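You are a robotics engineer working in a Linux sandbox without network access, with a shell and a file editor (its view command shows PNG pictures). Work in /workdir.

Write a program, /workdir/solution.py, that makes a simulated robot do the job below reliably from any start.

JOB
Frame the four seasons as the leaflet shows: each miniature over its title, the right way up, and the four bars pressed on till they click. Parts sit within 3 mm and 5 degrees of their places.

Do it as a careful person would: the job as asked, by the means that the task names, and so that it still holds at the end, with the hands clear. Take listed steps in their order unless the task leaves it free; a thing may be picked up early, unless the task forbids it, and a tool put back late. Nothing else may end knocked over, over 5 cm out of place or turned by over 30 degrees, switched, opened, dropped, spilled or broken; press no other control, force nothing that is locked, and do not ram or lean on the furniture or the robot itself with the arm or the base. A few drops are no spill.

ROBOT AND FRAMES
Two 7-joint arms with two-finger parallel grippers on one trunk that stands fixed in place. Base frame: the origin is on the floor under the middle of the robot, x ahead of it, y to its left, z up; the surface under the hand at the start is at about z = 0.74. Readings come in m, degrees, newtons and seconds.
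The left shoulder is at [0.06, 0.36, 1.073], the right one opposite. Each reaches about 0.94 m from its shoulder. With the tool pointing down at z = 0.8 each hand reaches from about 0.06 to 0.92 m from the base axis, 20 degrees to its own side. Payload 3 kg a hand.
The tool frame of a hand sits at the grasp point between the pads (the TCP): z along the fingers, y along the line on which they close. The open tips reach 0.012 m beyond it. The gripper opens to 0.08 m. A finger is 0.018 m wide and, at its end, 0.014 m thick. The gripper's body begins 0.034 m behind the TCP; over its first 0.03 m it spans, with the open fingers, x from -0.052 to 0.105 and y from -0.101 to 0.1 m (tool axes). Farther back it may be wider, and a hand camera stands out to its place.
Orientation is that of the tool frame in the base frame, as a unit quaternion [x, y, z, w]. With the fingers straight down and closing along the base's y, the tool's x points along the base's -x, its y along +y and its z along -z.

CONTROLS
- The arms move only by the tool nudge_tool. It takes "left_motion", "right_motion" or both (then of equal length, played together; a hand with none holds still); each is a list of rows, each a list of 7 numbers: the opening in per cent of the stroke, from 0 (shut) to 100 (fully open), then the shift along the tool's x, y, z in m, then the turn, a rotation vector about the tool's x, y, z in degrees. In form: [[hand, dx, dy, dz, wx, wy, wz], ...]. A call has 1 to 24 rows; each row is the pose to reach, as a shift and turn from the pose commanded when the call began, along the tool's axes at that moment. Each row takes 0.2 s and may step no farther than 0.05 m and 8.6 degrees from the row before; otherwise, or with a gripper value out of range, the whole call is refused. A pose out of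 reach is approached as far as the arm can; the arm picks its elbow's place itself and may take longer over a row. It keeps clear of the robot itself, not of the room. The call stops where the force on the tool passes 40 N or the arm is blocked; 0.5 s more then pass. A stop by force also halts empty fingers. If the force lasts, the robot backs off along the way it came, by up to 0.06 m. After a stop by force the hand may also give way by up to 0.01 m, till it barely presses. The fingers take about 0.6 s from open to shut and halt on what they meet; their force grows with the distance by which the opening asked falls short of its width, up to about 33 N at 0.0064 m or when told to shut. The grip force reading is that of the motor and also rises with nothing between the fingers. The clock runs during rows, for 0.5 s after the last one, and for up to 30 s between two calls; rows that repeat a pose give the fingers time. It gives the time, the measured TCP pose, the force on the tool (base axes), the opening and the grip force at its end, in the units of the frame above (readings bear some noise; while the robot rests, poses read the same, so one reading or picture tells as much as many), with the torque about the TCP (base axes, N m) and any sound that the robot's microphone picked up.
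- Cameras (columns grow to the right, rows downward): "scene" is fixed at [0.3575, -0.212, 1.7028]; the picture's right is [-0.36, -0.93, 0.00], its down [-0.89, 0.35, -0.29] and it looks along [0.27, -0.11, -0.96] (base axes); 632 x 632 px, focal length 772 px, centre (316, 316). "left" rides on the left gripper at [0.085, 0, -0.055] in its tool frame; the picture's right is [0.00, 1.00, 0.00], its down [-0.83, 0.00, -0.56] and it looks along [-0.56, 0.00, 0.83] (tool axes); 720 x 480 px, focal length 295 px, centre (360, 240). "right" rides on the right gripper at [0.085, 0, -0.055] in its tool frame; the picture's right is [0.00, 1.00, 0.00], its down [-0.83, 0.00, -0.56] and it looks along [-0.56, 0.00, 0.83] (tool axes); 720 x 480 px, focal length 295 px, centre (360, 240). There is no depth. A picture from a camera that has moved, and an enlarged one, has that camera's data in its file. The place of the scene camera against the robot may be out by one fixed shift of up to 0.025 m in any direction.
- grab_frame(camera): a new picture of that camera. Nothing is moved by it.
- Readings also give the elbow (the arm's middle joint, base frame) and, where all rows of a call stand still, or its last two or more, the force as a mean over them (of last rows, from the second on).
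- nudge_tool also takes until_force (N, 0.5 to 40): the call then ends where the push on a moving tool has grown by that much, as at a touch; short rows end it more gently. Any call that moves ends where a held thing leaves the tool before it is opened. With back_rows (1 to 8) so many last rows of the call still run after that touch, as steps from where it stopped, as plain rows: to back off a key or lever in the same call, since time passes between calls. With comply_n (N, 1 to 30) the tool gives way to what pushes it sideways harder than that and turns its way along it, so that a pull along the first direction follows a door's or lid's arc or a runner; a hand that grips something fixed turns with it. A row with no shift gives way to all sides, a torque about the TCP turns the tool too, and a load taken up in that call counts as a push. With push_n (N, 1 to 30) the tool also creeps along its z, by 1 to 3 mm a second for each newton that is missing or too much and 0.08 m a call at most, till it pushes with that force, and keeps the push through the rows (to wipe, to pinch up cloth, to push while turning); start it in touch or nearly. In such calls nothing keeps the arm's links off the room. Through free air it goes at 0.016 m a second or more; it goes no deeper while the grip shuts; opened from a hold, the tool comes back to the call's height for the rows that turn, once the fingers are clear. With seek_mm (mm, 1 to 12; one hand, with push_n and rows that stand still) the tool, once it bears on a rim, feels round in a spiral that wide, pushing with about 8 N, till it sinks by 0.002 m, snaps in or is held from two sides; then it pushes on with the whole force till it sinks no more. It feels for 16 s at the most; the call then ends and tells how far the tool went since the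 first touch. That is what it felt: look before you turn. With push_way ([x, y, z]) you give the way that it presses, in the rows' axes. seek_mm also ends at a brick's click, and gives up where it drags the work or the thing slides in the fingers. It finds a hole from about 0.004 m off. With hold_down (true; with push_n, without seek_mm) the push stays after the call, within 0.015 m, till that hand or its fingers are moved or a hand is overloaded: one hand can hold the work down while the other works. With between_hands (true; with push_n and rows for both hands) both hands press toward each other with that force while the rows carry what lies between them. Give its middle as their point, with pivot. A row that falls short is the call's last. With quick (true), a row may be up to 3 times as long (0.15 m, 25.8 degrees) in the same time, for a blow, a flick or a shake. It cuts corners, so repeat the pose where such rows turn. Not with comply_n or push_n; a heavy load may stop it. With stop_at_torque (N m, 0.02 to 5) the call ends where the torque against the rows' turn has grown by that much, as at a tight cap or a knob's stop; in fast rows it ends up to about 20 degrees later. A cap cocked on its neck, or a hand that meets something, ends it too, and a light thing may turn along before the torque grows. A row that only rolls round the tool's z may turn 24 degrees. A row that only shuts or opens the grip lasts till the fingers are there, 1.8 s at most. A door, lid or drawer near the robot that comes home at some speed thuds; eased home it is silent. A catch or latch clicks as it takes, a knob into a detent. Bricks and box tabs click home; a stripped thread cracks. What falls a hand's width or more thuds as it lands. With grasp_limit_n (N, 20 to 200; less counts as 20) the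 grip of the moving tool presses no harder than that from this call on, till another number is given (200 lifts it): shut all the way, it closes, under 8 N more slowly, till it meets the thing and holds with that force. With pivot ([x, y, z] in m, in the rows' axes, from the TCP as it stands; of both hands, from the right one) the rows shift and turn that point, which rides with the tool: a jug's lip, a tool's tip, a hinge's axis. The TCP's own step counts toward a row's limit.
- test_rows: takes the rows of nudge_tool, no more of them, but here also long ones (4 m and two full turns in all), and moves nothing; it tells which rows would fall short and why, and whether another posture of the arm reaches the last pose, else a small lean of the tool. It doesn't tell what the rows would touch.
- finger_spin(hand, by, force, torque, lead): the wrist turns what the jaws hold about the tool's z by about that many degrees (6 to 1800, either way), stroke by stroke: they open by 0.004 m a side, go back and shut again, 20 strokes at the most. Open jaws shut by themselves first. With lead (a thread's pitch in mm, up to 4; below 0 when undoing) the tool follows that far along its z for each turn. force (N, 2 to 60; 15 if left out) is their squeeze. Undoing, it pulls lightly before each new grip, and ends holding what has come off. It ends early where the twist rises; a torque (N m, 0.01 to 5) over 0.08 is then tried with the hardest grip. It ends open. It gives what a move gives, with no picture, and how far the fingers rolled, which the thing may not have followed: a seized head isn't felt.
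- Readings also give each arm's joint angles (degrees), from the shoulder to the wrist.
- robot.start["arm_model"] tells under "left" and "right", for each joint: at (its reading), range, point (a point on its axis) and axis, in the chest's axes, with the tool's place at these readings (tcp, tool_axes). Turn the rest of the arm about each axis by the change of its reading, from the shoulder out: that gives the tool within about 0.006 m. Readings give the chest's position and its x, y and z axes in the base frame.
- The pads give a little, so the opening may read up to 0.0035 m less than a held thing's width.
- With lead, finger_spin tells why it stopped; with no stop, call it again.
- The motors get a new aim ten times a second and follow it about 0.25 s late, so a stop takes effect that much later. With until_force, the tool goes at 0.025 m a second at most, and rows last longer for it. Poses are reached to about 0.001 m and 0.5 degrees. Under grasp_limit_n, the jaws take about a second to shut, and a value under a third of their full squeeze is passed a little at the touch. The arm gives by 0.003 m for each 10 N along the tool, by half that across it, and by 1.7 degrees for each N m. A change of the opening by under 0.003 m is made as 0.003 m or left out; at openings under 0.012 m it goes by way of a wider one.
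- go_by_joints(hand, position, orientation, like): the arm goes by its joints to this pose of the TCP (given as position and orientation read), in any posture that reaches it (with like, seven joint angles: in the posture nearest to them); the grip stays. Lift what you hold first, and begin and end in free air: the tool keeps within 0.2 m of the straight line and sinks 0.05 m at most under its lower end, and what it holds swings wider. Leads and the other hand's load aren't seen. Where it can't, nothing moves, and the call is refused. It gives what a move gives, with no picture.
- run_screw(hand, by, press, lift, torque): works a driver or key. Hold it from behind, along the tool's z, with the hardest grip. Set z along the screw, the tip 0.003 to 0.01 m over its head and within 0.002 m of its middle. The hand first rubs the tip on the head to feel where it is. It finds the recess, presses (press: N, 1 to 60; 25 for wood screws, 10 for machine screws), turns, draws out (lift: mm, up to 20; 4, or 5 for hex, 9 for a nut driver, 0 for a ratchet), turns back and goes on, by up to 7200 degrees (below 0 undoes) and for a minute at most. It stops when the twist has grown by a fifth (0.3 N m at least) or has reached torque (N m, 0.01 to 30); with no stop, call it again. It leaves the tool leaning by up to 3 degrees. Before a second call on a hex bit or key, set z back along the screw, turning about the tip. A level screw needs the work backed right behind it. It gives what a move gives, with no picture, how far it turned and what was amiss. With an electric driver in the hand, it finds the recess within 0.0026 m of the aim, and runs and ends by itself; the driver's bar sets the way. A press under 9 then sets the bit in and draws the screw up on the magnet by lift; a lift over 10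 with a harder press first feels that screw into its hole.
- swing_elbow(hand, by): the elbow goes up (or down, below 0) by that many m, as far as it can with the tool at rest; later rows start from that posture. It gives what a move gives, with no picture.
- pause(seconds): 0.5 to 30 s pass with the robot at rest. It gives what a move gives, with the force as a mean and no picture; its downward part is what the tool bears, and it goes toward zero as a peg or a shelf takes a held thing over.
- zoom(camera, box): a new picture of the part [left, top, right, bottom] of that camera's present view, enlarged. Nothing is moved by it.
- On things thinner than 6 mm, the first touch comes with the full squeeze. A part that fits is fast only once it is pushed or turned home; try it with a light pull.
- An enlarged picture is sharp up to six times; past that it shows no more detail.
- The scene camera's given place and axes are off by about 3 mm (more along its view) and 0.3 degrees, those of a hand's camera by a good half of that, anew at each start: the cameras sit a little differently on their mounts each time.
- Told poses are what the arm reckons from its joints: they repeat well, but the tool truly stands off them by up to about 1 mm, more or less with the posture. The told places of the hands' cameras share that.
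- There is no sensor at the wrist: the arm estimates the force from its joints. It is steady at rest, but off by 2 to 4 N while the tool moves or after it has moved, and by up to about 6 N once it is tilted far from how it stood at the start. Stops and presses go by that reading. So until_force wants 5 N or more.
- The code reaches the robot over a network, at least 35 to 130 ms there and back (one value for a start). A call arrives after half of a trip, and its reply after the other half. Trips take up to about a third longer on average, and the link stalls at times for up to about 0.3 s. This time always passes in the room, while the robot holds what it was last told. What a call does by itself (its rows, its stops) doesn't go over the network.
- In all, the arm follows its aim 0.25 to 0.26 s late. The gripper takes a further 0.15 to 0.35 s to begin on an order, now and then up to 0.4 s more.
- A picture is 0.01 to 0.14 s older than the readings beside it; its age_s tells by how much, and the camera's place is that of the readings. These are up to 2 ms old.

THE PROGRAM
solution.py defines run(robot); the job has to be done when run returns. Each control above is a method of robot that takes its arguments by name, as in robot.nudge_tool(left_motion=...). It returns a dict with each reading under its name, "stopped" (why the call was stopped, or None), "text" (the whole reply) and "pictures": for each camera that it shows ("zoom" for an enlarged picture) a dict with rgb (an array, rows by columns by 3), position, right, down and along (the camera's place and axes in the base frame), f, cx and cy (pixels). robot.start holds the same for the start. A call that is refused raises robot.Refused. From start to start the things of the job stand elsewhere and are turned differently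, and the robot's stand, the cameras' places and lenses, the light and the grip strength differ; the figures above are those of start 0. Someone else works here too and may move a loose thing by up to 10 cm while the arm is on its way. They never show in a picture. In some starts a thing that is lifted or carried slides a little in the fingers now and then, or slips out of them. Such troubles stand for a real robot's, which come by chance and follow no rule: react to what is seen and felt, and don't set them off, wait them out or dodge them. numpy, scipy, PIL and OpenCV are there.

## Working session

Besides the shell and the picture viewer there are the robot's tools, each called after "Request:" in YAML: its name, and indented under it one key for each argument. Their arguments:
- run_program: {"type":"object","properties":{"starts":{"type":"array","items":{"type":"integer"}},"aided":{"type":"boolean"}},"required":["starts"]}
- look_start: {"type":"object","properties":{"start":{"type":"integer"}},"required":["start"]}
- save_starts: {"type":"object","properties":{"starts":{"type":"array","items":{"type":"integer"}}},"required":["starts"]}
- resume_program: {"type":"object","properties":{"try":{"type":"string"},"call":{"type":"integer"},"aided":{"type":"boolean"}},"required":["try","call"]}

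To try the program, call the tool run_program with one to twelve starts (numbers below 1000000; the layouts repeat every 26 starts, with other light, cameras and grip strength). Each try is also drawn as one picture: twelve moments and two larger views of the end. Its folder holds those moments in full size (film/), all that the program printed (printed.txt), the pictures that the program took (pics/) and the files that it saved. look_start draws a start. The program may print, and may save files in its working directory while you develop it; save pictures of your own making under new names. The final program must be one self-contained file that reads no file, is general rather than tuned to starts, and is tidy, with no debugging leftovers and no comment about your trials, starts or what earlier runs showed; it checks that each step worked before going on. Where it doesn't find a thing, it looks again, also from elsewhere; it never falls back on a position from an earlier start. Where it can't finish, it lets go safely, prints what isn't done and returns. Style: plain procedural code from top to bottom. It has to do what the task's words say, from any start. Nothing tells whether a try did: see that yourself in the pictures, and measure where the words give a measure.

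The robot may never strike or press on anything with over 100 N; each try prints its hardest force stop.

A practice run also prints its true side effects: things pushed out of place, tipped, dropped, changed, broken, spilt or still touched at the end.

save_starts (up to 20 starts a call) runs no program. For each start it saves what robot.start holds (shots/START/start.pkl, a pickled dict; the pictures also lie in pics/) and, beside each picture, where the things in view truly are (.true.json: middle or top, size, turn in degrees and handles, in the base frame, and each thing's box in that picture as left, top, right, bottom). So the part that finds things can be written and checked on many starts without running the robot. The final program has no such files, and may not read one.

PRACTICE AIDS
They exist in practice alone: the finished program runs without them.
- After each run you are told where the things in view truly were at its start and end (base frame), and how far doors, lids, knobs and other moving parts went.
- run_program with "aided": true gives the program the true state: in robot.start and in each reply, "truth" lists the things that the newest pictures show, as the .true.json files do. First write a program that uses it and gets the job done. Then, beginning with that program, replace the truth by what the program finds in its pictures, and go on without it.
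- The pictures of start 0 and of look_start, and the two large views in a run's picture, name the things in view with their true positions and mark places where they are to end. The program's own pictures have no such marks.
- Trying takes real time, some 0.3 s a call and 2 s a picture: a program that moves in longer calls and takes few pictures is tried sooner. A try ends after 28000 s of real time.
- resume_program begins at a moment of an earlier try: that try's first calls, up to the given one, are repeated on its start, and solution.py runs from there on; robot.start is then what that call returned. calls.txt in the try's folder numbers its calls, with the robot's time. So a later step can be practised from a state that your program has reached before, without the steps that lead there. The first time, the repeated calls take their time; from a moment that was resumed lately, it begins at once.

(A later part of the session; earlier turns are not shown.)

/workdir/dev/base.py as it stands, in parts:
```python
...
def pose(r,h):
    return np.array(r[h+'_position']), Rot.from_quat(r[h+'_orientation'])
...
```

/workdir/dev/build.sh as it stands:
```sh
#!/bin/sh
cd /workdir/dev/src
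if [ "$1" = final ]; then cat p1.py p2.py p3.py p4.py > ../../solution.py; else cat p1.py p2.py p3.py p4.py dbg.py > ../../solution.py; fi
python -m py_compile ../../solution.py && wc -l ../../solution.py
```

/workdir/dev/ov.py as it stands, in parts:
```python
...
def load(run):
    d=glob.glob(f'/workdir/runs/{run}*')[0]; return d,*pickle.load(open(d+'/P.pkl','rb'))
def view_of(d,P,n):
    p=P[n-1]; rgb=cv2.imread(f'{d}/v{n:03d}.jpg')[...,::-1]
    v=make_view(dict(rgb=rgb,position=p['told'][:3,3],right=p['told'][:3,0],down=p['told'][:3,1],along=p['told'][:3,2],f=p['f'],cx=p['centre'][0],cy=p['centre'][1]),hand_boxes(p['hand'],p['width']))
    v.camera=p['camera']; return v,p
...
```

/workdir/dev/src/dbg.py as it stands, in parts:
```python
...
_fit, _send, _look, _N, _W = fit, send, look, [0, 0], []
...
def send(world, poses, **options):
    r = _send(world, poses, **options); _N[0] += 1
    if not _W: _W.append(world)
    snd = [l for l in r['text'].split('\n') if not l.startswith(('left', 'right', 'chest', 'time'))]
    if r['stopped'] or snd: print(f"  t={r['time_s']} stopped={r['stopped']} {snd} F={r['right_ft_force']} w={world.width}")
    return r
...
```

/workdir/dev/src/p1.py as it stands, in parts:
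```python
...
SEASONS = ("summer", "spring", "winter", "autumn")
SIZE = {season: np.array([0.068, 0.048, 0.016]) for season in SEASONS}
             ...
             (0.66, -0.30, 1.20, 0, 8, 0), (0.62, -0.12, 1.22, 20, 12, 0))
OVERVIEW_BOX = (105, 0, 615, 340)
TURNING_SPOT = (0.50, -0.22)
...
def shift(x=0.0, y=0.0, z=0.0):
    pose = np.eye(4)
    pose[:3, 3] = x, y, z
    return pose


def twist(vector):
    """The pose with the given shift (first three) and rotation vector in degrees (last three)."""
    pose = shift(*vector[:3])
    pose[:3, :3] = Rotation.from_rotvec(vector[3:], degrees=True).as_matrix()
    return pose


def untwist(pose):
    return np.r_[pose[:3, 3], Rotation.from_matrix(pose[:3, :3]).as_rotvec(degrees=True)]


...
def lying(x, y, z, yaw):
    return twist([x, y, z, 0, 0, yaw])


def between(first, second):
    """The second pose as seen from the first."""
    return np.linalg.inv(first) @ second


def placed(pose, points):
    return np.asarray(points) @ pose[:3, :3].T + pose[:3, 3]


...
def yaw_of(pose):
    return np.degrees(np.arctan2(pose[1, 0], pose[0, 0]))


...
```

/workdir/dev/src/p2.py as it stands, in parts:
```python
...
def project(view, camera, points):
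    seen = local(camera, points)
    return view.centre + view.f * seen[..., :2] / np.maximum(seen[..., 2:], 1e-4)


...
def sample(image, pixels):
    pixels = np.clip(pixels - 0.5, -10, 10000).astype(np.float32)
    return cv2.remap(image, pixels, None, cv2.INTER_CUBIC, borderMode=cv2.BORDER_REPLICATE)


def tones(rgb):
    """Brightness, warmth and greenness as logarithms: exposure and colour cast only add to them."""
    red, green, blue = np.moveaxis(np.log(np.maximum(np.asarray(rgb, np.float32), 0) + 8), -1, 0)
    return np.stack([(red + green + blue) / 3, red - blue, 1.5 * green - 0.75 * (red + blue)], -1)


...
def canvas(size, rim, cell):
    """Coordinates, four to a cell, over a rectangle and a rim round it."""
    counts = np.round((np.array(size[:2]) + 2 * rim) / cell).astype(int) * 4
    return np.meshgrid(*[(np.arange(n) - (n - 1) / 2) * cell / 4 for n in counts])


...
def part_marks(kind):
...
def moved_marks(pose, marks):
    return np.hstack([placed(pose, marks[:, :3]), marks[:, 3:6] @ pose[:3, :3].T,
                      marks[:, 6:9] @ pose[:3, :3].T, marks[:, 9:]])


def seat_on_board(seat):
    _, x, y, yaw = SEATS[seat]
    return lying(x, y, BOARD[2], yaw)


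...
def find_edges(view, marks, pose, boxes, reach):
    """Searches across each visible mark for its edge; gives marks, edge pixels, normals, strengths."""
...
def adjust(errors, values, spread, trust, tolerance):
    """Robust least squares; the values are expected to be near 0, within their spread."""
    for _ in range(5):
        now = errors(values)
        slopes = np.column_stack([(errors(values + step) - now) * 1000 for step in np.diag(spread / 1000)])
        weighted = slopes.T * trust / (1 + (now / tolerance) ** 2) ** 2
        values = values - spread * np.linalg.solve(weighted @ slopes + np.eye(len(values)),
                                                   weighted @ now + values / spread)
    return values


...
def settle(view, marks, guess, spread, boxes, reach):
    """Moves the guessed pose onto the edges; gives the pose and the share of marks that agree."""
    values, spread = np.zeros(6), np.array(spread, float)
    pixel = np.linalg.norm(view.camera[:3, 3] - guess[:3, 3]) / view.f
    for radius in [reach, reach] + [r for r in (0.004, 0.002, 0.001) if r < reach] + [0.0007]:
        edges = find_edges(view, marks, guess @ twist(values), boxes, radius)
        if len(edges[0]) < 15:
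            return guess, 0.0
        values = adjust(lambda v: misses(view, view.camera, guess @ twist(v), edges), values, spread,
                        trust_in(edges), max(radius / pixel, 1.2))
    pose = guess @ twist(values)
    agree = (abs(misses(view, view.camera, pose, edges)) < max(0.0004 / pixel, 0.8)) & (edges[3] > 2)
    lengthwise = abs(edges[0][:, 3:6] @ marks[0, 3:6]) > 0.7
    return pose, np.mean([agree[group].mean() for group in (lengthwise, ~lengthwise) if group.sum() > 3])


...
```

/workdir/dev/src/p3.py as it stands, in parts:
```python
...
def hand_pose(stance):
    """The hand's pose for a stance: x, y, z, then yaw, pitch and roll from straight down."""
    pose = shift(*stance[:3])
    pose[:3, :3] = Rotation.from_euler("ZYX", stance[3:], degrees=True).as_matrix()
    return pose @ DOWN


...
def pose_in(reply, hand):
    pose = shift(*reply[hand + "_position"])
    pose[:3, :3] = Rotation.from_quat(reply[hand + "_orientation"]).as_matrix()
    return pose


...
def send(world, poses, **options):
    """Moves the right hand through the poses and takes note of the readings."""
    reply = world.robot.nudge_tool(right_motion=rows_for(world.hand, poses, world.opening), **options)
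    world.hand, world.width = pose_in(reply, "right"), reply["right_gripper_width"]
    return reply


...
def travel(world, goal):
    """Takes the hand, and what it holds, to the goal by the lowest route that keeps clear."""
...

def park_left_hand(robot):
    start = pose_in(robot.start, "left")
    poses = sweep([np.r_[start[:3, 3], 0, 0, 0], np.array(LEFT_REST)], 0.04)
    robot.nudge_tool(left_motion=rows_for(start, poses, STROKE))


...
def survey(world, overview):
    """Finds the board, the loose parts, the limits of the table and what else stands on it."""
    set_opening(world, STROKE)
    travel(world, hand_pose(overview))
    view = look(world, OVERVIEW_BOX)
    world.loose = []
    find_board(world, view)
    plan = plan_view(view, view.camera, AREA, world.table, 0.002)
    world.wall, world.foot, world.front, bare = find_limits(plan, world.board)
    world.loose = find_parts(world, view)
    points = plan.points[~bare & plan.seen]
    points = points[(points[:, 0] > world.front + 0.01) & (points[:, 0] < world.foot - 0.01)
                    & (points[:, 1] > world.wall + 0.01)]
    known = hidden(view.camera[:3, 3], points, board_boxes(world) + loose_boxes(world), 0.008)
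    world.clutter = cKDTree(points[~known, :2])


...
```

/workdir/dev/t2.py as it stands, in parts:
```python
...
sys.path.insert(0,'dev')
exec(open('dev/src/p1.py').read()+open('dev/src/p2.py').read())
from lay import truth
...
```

```bash
cd /workdir && cat > dev/kin.py <<'E'
import pickle,numpy as np
from scipy.spatial.transform import Rotation
_s=pickle.load(open('/workdir/shots/8/start.pkl','rb')); _m=_s['arm_model']['right']
AT,PT,AX,RANGE=np.array(_m['at']),np.array(_m['point'])+(0,0,1.073),np.array(_m['axis']),np.array(_m['range'])
AX/=np.linalg.norm(AX,axis=1,keepdims=True)
T0=np.eye(4); T0[:3,3]=np.array(_m['tcp'])+(0,0,1.073); T0[:3,:3]=Rotation.from_matrix(np.array(_m['tool_axes']).T).as_matrix()
def fk(q):
    T=np.eye(4); P=[];A=[]; Rs=Rotation.from_rotvec(AX*np.radians(q-AT)[:,None]).as_matrix()
    for k in range(7):
        P.append(T[:3,:3]@PT[k]+T[:3,3]); A.append(T[:3,:3]@AX[k])
        E=np.eye(4); E[:3,:3]=Rs[k]; E[:3,3]=PT[k]-Rs[k]@PT[k]; T=T@E
    T=T@T0; P,A=np.array(P),np.array(A)
    return T,np.vstack([np.cross(A,T[:3,3]-P).T,A.T]),P,A
def ik(q,G,like=None,n=6):
    q=np.array(q,float)
    for _ in range(n if like is None else 60):
        T,J,P,A=fk(q); e=np.r_[G[:3,3]-T[:3,3],Rotation.from_matrix(G[:3,:3]@T[:3,:3].T).as_rotvec()]
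        Ji=J.T@np.linalg.inv(J@J.T+1e-5*np.eye(6)); d=np.degrees(Ji@e)
        if like is not None: d+=.3*(np.eye(7)-Ji@J)@(like-q)
        q=np.clip(q+d*min(1,10/max(abs(d).max(),1e-9)),*RANGE.T)
        if like is None and abs(d).max()<.05: break
    return q
if __name__=='__main__':
    import glob; np.set_printoptions(precision=1,suppress=True)
    L=pickle.load(open(glob.glob('/workdir/runs/010*/P.pkl')[0],'rb'))
    for a,b in zip(L,L[1:]):
        if b[0]!='go': continue
        q=np.array(a[1]); w=Rotation.from_matrix(b[3][:3,:3]@a[3][:3,:3].T).as_rotvec()
        for s in np.linspace(0,1,15):
            G=np.eye(4); G[:3,3]=a[3][:3,3]*(1-s)+b[3][:3,3]*s; G[:3,:3]=Rotation.from_rotvec(w*s).as_matrix()@a[3][:3,:3]; q=ik(q,G)
        print(np.array(b[1])-a[1],q-b[1])
    G=np.eye(4); G[:3,3]=.62,-.24,1.24; G[:3,:3]=Rotation.from_euler('y',15,degrees=True).as_matrix()@np.diag([-1,1,-1.])
    for k in (-15,-25,-35): q=ik([4.2,15.5,8.5,71.2,1,108.2,12.7],G,like=np.array([12-k,15.5,k,71,0,108,12])); print(q,fk(q)[2][3]*100)
E
python dev/kin.py
```

```text
[  7.3  22.   12.3 -10.    3.7 -12.2  16.8] [-0.3  0.   0.3 -0.   0.  -0.   0.1]
[  6.9  26.5   5.6 -22.3  -8.8  -3.1  18.8] [-0.3  0.   0.4  0.  -0.  -0.1  0.1]
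[  2.5  29.1  -4.5 -35.8  -4.9   6.8  -3. ] [-0.3  0.1  0.4 -0.  -0.3  0.1  0.2]
[ -5.6   1.2   7.4  -0.3  -6.5   0.9 -41.4] [-0.4  0.1  0.5 -0.  -0.4  0.   0.2]
[ -6.6   2.5   9.   -0.9  -7.5   2.3 -41.5] [ 0.8 -0.3 -1.1  0.   0.9 -0.2 -0.5]
[ -4.7   1.9   6.7   0.3  -6.6   0.9 -41.6] [-0.4  0.2  0.5 -0.1 -0.6  0.2  0.2]
[ -4.3   3.    6.5  -0.9  -5.8   2.3 -42.5] [-0.3  0.2  0.5 -0.  -0.5  0.1  0.2]
[  7.7  -1.4 -10.1   0.3   8.6  -0.8  55.7] [ 0.5 -0.1 -0.6 -0.1  0.5  0.1 -0.4]
[  9.5  -0.4 -12.    0.1   9.8  -0.4  54.5] [-1.  -0.   1.2  0.1 -1.  -0.1  0.4]
[ 7.6  0.6 -9.9  0.2  8.6  0.4 55.6] [ 0.6  0.1 -0.8  0.   0.7  0.1 -0.3]
[ 10.    2.9 -13.3  -1.   11.2   2.5  64.4] [-0.7 -0.2  0.9  0.  -0.8 -0.2  0.5]
[-10.   -2.8  13.3   0.9 -11.4  -2.5 -64.5] [ 0.9  0.1 -1.1 -0.   0.8  0.1 -0.4]
[ -6.4  -2.7   8.9   0.8  -7.6  -2.3 -41.1] [ 1.   0.3 -1.3 -0.1  1.1  0.3 -0.6]
[ -5.4  -1.4   7.3  -0.2  -7.   -0.4 -41.4] [-0.2 -0.   0.4  0.1 -0.3 -0.1  0.2]
[ -5.7  -0.9   7.4   0.3  -6.2  -0.8 -42. ] [-0.6 -0.2  0.7  0.1 -0.5 -0.2  0.3]
[ -7.2  -0.3   9.2   0.1  -7.8  -0.5 -40.4] [ 1.  -0.  -1.2  0.   1.   0.  -0.5]
[  1.1 -19.9   0.   34.1   0.4 -14.    0.8] [-0.4 -0.1  0.4  0.  -0.2  0.   0.2]
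[ -0.1 -16.7   1.8  25.9  -0.3  -9.3   2.1] [ 1.2  0.  -1.1  0.   0.4  0.  -0.3]
[ 5.6 -0.1 -5.4  0.2  0.5 -0.3 89.2] [ 1.4  0.1 -1.3  0.1  0.3 -0.1 -0.2]
[ 5.3  0.2 -5.2 -0.2  2.7  0.4 88.3] [ 1.4  0.1 -1.4 -0.   0.2  0.1 -0. ]
[ -2.4  14.7  -6.7 -21.9   5.7   7.9 -12.2] [-4.6 -0.3  4.6  0.  -2.7 -0.1  1.9]
[ -9.7  17.3   1.5 -29.    3.   12.   -7.4] [ 0.4  0.1 -0.5  0.   0.5 -0.1 -0.3]
[ 23.5  15.5 -15.7  71.4   6.5 108.4   9. ] [ 21.7 -31.6 135.6]
[ 31.5  16.4 -26.   71.3   9.  108.7   7.3] [ 21.6 -30.7 135.5]
[ 38.9  17.7 -35.8  71.2  11.7 109.1   5.5] [ 21.5 -29.7 135.4]
```

```bash
cd /workdir && python - <<'E'
s=open('dev/src/p1.py').read()
s=s.replace("OVERVIEW_BOX =","ELBOW_INWARD = (35, 17, -31, 71, 10, 109, 6)\nOVERVIEW_BOX =")
open('dev/src/p1.py','w').write(s)
s=open('dev/src/p3.py').read()
s=s.replace('''def park_left_hand(robot):''','''def tuck_elbow(world):
    """Swings the elbow away from the wall; it drifts whenever the hand turns."""
    orientation = Rotation.from_matrix(world.hand[:3, :3]).as_quat()
    reply = world.robot.go_by_joints(hand="right", position=world.hand[:3, 3].tolist(),
                                     orientation=orientation.tolist(), like=list(ELBOW_INWARD))
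    world.hand = pose_in(reply, "right")
    send(world, [world.hand] * 2)


def park_left_hand(robot):''').replace('''    travel(world, hand_pose(overview))
''','''    travel(world, hand_pose(overview))
    tuck_elbow(world)
''')
open('dev/src/p3.py','w').write(s)
s=open('dev/src/dbg.py').read()
s=s.replace("    if not _W: _W.append(world)\n","    if not _W: _W.append(world)\n    _N[0] = min(_N[0] - 1, r['right_elbow'][1] - world.wall) if _N[0] != 1 else 1.5\n").replace("'cpu',","'elbow', round(_N[0], 3), 'cpu',")
open('dev/src/dbg.py','w').write(s)
E
dev/build.sh
```

```text
1089 ../../solution.py
```

Request:
run_program:
  starts: [10]

```text
start 10: the program ran to its end; ended at 182 s after 89 calls; force stops 0; side effects: none; picture: runs/011_start10/film.png
truly, at the start (base frame, m): frame backboard middle [0.665, -0.2, 0.752], turned -90.0 degrees; autumn miniature middle [0.451, -0.276, 0.748], turned -178.0 degrees; winter miniature middle [0.65, -0.384, 0.748], turned -157.0 degrees; spring miniature middle [0.756, -0.413, 0.748], turned -110.0 degrees; summer miniature middle [0.836, -0.372, 0.748], turned 94.0 degrees; long frame bar middle [0.794, -0.202, 0.752], turned -92.0 degrees; short frame bar middle [0.679, -0.038, 0.752], turned -87.0 degrees; long frame bar middle [0.836, -0.137, 0.752], turned -90.0 degrees; short frame bar middle [0.536, 0.051, 0.752], turned 88.0 degrees; rinsing grid middle [0.615, 0.112, 0.767], turned 90.0 degrees; yellow rinsing cup middle [0.615, 0.195, 0.762], turned 90.0 degrees; rinsing grid middle [0.703, 0.112, 0.767], turned 90.0 degrees; blue rinsing cup middle [0.703, 0.195, 0.762], turned 90.0 degrees; rinsing grid middle [0.791, 0.112, 0.767], turned 90.0 degrees; red rinsing cup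 middle [0.791, 0.195, 0.762], turned 90.0 degrees; brush washer base middle [0.675, 0.35, 0.758], turned -90.0 degrees
truly, at the end (base frame, m): frame backboard middle [0.665, -0.2, 0.752], turned -90.0 degrees; autumn miniature middle [0.451, -0.276, 0.748], turned -178.0 degrees; winter miniature middle [0.643, -0.346, 0.755], turned -149.0 degrees; spring miniature middle [0.704, -0.157, 0.762], turned -90.0 degrees; summer miniature middle [0.701, -0.246, 0.767], turned -89.0 degrees; long frame bar middle [0.794, -0.202, 0.752], turned -92.0 degrees; short frame bar middle [0.679, -0.038, 0.752], turned -87.0 degrees; long frame bar middle [0.836, -0.137, 0.752], turned -90.0 degrees; short frame bar middle [0.536, 0.051, 0.752], turned 88.0 degrees; frame leaflet middle [0.98, -0.231, 0.873], turned -91.0 degrees; yellow rinsing cup middle [0.615, 0.195, 0.762], turned 90.0 degrees; rinsing grid middle [0.615, 0.112, 0.767], turned 90.0 degrees; rinsing grid middle [0.703, 0.112, 0.767], turned 90.0 degrees; brush washer base middle [0.675, 0.35, 0.758], turned -90.0 degrees; red ringed brush middle [0.67, 0.483, 0.761], turned -90.0 degrees; rinsing grid middle [0.791, 0.112, 0.767], turned 90.0 degrees
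.09 -0.58 -1.48 -0.47 -0.35 -0.01]
  fit fit_board pic19 q=1.00 n=134 d=[ 0.07 -0.03  0.21 -0.06  0.   -0.09]
  fit measure_grip pic20 q=1.00 n=64 d=[-0.13  0.1   2.42  0.2   0.82 -0.01]
  fit fit_board pic21 q=0.98 n=124 d=[ 0.    0.29  0.04 -0.02 -0.02  0.  ]
  fit measure_grip pic22 q=0.97 n=64 d=[ 0.23  0.05 -0.13 -0.08  0.06  0.2 ]
ERR [ 0.15 -0.56 10.68 -0.11  0.3  -0.25]
ERR [-0.51  0.27  7.98  0.3  -0.11  0.31]
ERR [ 0.19  0.02  5.68 -0.19 -0.11 -0.09]
  t=147.3 stopped=stopped in row 7 (right hand): the force on the tool changed by as much as was asked; the commanded pose now lies on the row's line, as far along as the tool got ["stopped in row 7 (right hand): the force on the tool changed by as much as was asked; the commanded pose now lies on the row's line, as far along as the tool got"] F=[-0.4, -0.2, 1.4] w=0.0472
ERR [ 0.19 -0.07  0.58 -0.19 -0.1  -0.25]
  fit fit_board pic23 q=0.98 n=188 d=[-0.16 -0.23 -0.08  0.09  0.05  0.04]
  fit insert pic23 q=0.90 n=83 d=[-1.3   0.47  0.41  0.4   3.18 -0.28]
SEATED 0.8977272727272727 [-1.12  0.76  0.39  0.31  3.14 -0.33]
  fit fit_board pic24 q=1.00 n=254 d=[-0.14  0.67  0.63 -0.04 -0.05  1.96]
survey [4.4s] board (0.665,-0.200,0.7402,-90) wall -0.534 foot 0.886 front 0.342 clutter 1668 win(0.650,-0.385,0.7402,-158) aut(0.452,-0.276,0.7402,-179) lon(0.795,-0.202,0.7402,88) lon(0.837,-0.137,0.7402,90) sho(0.537,0.052,0.7402,-2) sho(0.680,-0.038,0.7402,3)
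  fit measure_loose pic25 q=0.95 n=83 d=[-0.52  0.31  0.91 -0.03 -0.4   0.45]
  fit measure_grip pic26 q=0.96 n=63 d=[ 0.16 -0.04 -0.48  0.03  0.13 -0.03]
pick [0.1s] winter w=0.0472 stance [ 0.65 -0.39  0.77 22.52  0.26  0.15] grip [ 0.02 -0.4  -0.41  0.19 -0.07 -0.19]
  t=181.5 stopped=stopped in row 9 (right hand): the held thing left the tool; the commanded pose is now the measured one ['stopped in row 9 (right hand): the held thing left the tool; the commanded pose is now the measured one'] F=[-0.4, -0.9, -1.7] w=0.0372
, in insert
    travel(world, hand_for(0.030))
    ~~~~~~^^^^^^^^^^^^^^^^^^^^^^^^
  File "solution.py", line 633, in travel
    follow(world, [start, *leg, end], 0.025 if world.held else 0.04)
    ~~~~~~^^^^^^^^^^^^^^^^^^^^^^^^^^^^^^^^^^^^^^^^^^^^^^^^^^^^^^^^^^
  File "solution.py", line 583, in follow
    raise Trouble(f"a move was stopped: {stopped}")
<run_path>.Trouble: a move was stopped: stopped in row 9 (right hand): the held thing left the tool; the commanded pose is now the measured one

END filled [0, 1] elbow 0.191 cpu 25
```

```bash
cd /workdir && grep -v -E "^survey|calibrate|fit_board|^left|^chest" runs/011*/printed.txt | cut -c1-220 | head -90
```

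```text
  fit measure_loose pic9 q=0.89 n=87 d=[ 0.07 -0.24  0.78 -0.52  0.22 -0.04]
  fit measure_grip pic10 q=1.00 n=70 d=[-0.02 -0.52 -0.44  0.1   0.19 -0.41]
pick [0.2s] summer w=0.0672 stance [ 0.84 -0.37  0.77  3.68  0.25  0.27] grip [ 0.23 -0.4  -0.86  0.33 -0.03 -0.  ]
  fit measure_grip pic12 q=0.85 n=78 d=[ 5.15 -3.09 -0.66  0.2  -2.28  0.62]
  fit measure_grip pic14 q=0.76 n=77 d=[ 1.25 -0.71 -1.6   0.36 -0.68  0.31]
ERR [-0.9   0.37 14.02 -0.27  0.4  -0.14]
ERR [-1.16  1.36 12.61  0.08 -0.17 -0.04]
ERR [-0.76  1.72 12.18  0.65 -0.16 -0.04]
  t=93.5 stopped=stopped in row 4 (right hand): the force on the tool changed by as much as was asked; the commanded pose now lies on the row's line, as far along as the tool got ["stopped in row 4 (right hand): the forc
ERR [-0.69  2.85 11.8   0.77 -0.05 -0.03]
  fit insert pic15 q=0.70 n=87 d=[ 0.44 -2.51 -5.31 -2.48  0.05  1.01]
SEATED 0.7 [ 0.55 -2.27 -5.3  -2.53  0.05  1.  ]
  fit measure_loose pic17 q=0.88 n=83 d=[ 0.45  0.56  1.02 -0.05  0.06  0.11]
  fit measure_grip pic18 q=0.96 n=64 d=[-0.8  -0.84 -0.45 -0.13 -0.25  0.01]
pick [0.2s] spring w=0.0472 stance [ 0.76 -0.41  0.77 69.6   0.14 -0.36] grip [-1.09 -0.58 -1.48 -0.47 -0.35 -0.01]
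  fit measure_grip pic20 q=1.00 n=64 d=[-0.13  0.1   2.42  0.2   0.82 -0.01]
  fit measure_grip pic22 q=0.97 n=64 d=[ 0.23  0.05 -0.13 -0.08  0.06  0.2 ]
ERR [ 0.15 -0.56 10.68 -0.11  0.3  -0.25]
ERR [-0.51  0.27  7.98  0.3  -0.11  0.31]
ERR [ 0.19  0.02  5.68 -0.19 -0.11 -0.09]
  t=147.3 stopped=stopped in row 7 (right hand): the force on the tool changed by as much as was asked; the commanded pose now lies on the row's line, as far along as the tool got ["stopped in row 7 (right hand): the for
ERR [ 0.19 -0.07  0.58 -0.19 -0.1  -0.25]
  fit insert pic23 q=0.90 n=83 d=[-1.3   0.47  0.41  0.4   3.18 -0.28]
SEATED 0.8977272727272727 [-1.12  0.76  0.39  0.31  3.14 -0.33]
  fit measure_loose pic25 q=0.95 n=83 d=[-0.52  0.31  0.91 -0.03 -0.4   0.45]
  fit measure_grip pic26 q=0.96 n=63 d=[ 0.16 -0.04 -0.48  0.03  0.13 -0.03]
pick [0.1s] winter w=0.0472 stance [ 0.65 -0.39  0.77 22.52  0.26  0.15] grip [ 0.02 -0.4  -0.41  0.19 -0.07 -0.19]
  t=181.5 stopped=stopped in row 9 (right hand): the held thing left the tool; the commanded pose is now the measured one ['stopped in row 9 (right hand): the held thing left the tool; the commanded pose is now the measu
, in insert
    travel(world, hand_for(0.030))
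    ~~~~~~^^^^^^^^^^^^^^^^^^^^^^^^
  File "solution.py", line 633, in travel
    follow(world, [start, *leg, end], 0.025 if world.held else 0.04)
    ~~~~~~^^^^^^^^^^^^^^^^^^^^^^^^^^^^^^^^^^^^^^^^^^^^^^^^^^^^^^^^^^
  File "solution.py", line 583, in follow
    raise Trouble(f"a move was stopped: {stopped}")
<run_path>.Trouble: a move was stopped: stopped in row 9 (right hand): the held thing left the tool; the commanded pose is now the measured one

END filled [0, 1] elbow 0.191 cpu 25
```

```bash
cd /workdir && python dev/ov.py 011 11 12 13 14 15 23; grep -E "fit_board pic1[1-5]" runs/011*/printed.txt
```

```text
  fit fit_board pic11 q=0.99 n=163 d=[-0.32  0.56  0.05  0.08  0.   -0.02]
  fit fit_board pic13 q=0.99 n=164 d=[ 0.05 -0.    0.17 -0.05  0.03 -0.  ]
  fit fit_board pic15 q=0.99 n=217 d=[-0.1  -0.25 -0.04  0.05 -0.    0.01]
```

View /workdir/dev/a.png

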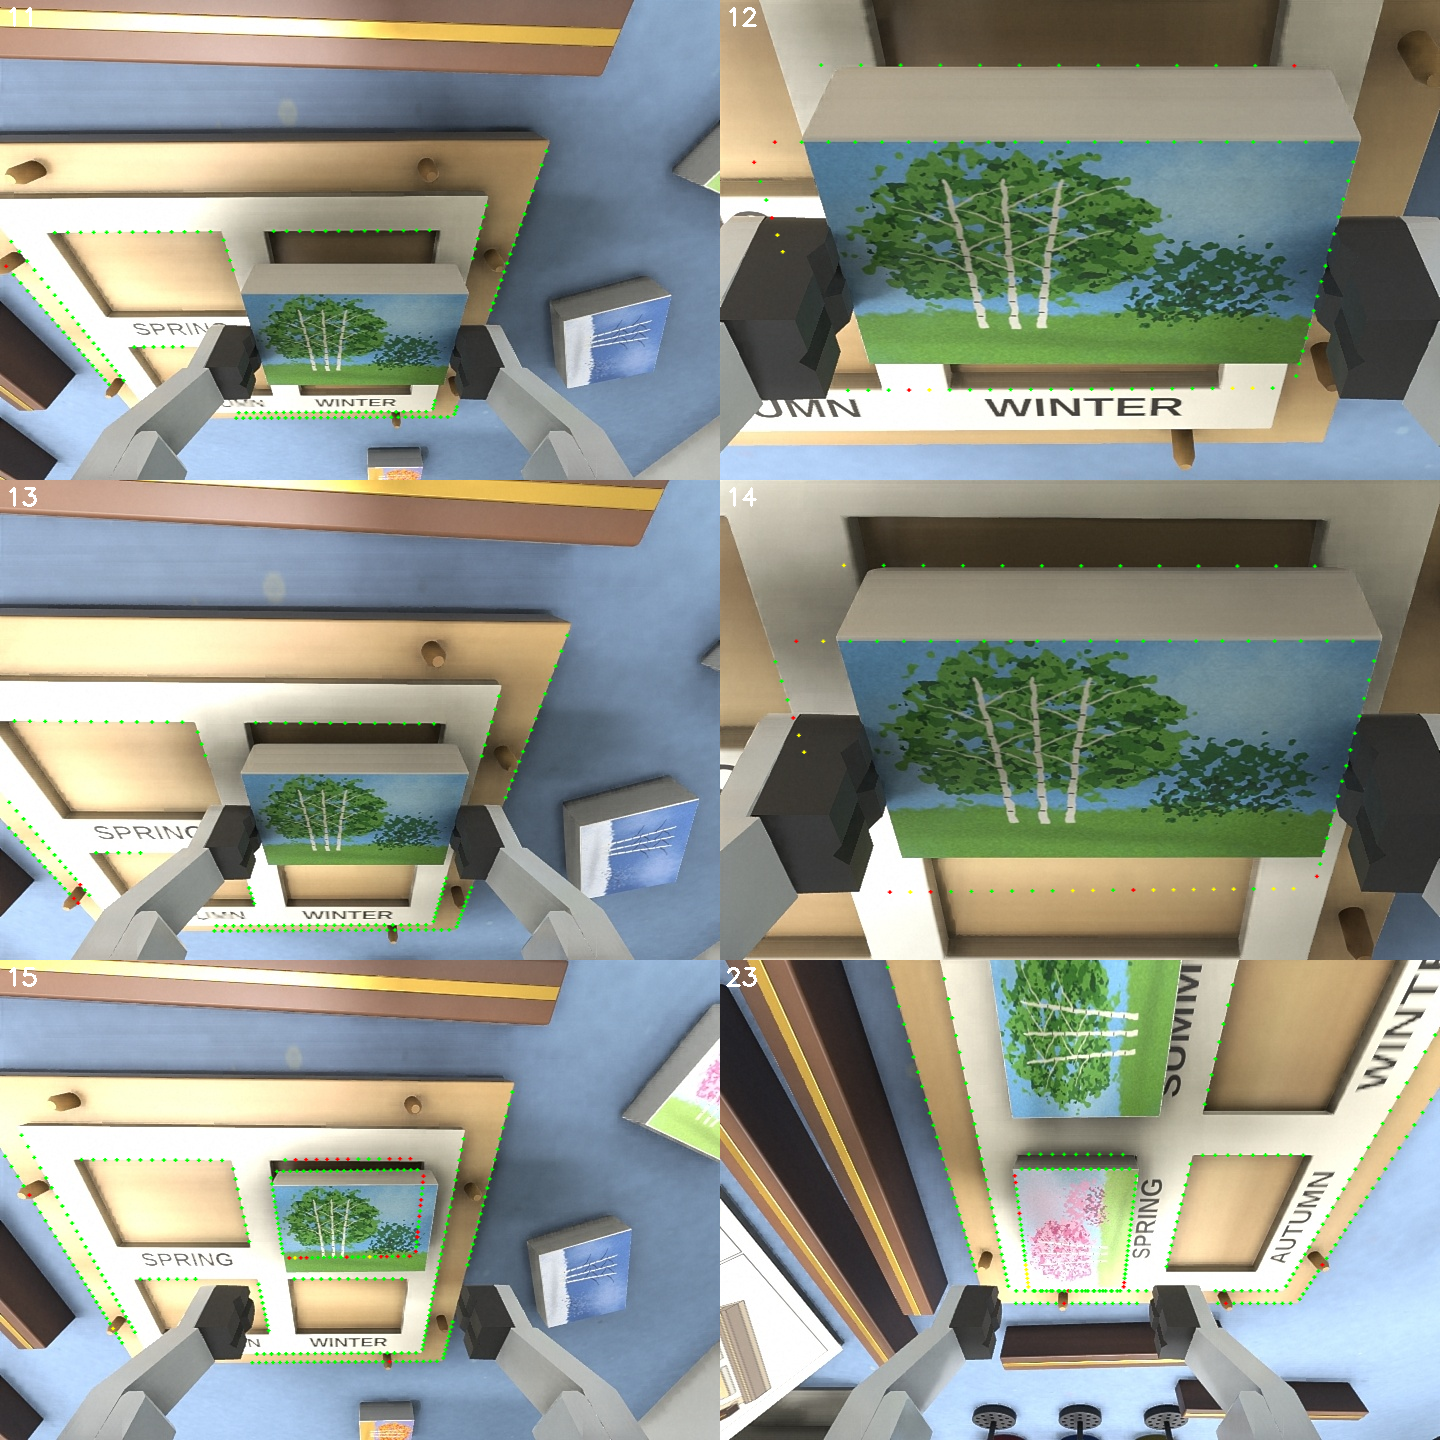

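```bash
cd /workdir && python - <<'E'
s=open('dev/src/p2.py').read()
s=s.replace("""        slopes = np.column_stack([(errors(values + step) - now) * 1000 for step in np.diag(spread / 1000)])""","""        slopes = np.column_stack([(errors(values + step) - now) * 25 for step in np.diag(spread / 25)])""")
s=s.replace("""    pose = guess @ twist(values)
    agree =""","""    pose = guess @ twist(values)
    edges = find_edges(view, marks, pose, boxes, 0.0015)
    if len(edges[0]) < 15:
        return guess, 0.0
    agree =""")
s+='''def face_picture(view, rgb, pose, rim=0.0):
    """The painting of a miniature at this pose as seen straight on, a millimetre to a cell."""
    size = SIZE[SEASONS[0]]
    x, y = (grid[1::4, 1::4] + 0.001 / 8 for grid in canvas(size, rim - 0.001, 0.001))
    points = placed(pose, np.stack([x, y, np.full_like(x, size[2])], -1))
    return tones(sample(rgb, project(view, view.camera, points)))


def softened(view, pose):
    """The picture, blurred to about a millimetre at the pose."""
    return cv2.GaussianBlur(view.rgb, (0, 0), 0.0005 * view.f / np.linalg.norm((view.camera - pose)[:3, 3]))


def detail(face):
    """The pattern of a face without its shading, scaled to unit contrast."""
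    pattern = cv2.GaussianBlur(face, (0, 0), 0.7) - cv2.GaussianBlur(face, (0, 0), 5)
    return pattern / (pattern.std() + 1e-6)


def fit_face(view, face, frame, offset, spread, starts):
    """Finds a known painting near frame @ offset; gives the moved frame and the likeness."""
    rgb, wanted, candidates = softened(view, frame @ offset), detail(face), []
    for start in starts:
        around = detail(face_picture(view, rgb, frame @ twist(start) @ offset, 0.016))
        _, score, _, place = cv2.minMaxLoc(cv2.matchTemplate(around, wanted, cv2.TM_CCOEFF_NORMED))
        slide = offset @ shift(*(np.array(place) * 0.001 - 0.016)) @ np.linalg.inv(offset)
        candidates.append((score, untwist(twist(start) @ slide)))

    def errors(values):
        return (detail(face_picture(view, rgb, frame @ twist(values) @ offset)) - wanted).ravel()

    results = []
    for _, values in sorted(candidates, key=lambda candidate: -candidate[0])[:3]:
        for _ in range(3):
            values = adjust(errors, values, np.array(spread), 0.1, 3.0)
        results.append((frame @ twist(values), 1 - np.mean(errors(values) ** 2) / 2))
    return max(results, key=lambda result: result[1])


'''
open('dev/src/p2.py','w').write(s)
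E
cat > dev/t6.py <<'E'
exec(open('/workdir/dev/ov.py').read().split("if __name__")[0]); import time
d,P,F=load('011'); U=lambda a,b: untwist(between(a,b))*(1e3,1e3,1e3,1,1,1); ims=[]
for ref,hand,seat in ((9,(10,12,14),15),(17,(18,20,22),23),(25,(26,),None)):
    v,p=view_of(d,P,ref); pose=[f for f in F if f[0]==ref][0][3]; pose=lying(*pose[:2,3],p['table'],yaw_of(pose))
    face=face_picture(v,softened(v,pose),pose); ims.append(np.clip(detail(face)*40+128,0,255)); grip=P[hand[0]-1]['grip']
    for n in hand:
        v,p=view_of(d,P,n); t=time.time()
        H,q=fit_face(v,face,p['hand'],grip,(.005,.001,.003,.5,4,.5),[(0,0,z,0,a,0) for z in (0,.005) for a in (0,-10,10)])
        t=time.time()-t
        H2,q2=settle(v,moved_marks(grip,part_marks('summer')),H,(.005,.001,.003,.5,4,.5),[],.001)
        print(n,'%.2f'%q,U(p['hand'],H),'edges %.2f'%q2,U(H,H2),'%.2fs'%t)
    if seat:
        v,p=view_of(d,P,seat); B=[f for f in F if f[0]==seat][0][3]; S=B@seat_on_board(len(p['filled']))
        H,q=fit_face(v,face,S,np.eye(4),(.005,.005,.004,3,3,3),[(0,0,z,0,0,0) for z in (0,.005)]); print('seat',q,U(S,H))
cv2.imwrite('dev/a.png',cv2.resize(np.hstack(ims).astype('u1'),None,fx=5,fy=5))
E
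python dev/t6.py
```

```text
10 0.98 [-0.01 -0.6   0.13  0.16 -0.1  -0.17] edges 0.98 [-0.06  0.08 -0.54 -0.06  0.28 -0.29] 0.17s
12 0.97 [ 0.28 -0.59  5.4  -0.14 -0.54 -0.09] edges 0.99 [-0.38  0.05 -0.39 -0.06  0.15 -0.12] 0.16s
14 0.98 [ 0.3  -0.59  5.38 -0.18 -0.44 -0.03] edges 1.00 [-0.38  0.09 -0.36  0.03  0.08 -0.17] 0.16s
seat 0.9857736 [ 3.83 -2.93  3.98 -0.36 -0.18  0.62]
18 0.95 [-0.58 -0.69 -0.08  0.01 -0.07 -0.06] edges 0.99 [-0.22 -0.15 -0.37 -0.16 -0.18  0.06] 0.17s
20 0.94 [-0.9  -0.7   2.72  0.2   0.46  0.05] edges 1.00 [-0.05 -0.03 -0.73 -0.03  0.11 -0.04] 0.17s
22 0.94 [-0.87 -0.69  2.71  0.16  0.4   0.05] edges 0.88 [ 0.15 -0.01 -0.71 -0.11 -0.02  0.07] 0.16s
seat 0.91865313 [ 1.2   0.56 -0.1   0.51 -0.47 -0.11]
26 0.95 [-0.12  0.    0.3  -0.01 -0.34 -0.02] edges 0.96 [ 0.28 -0.04 -0.78  0.04  0.47 -0.01] 0.16s
```

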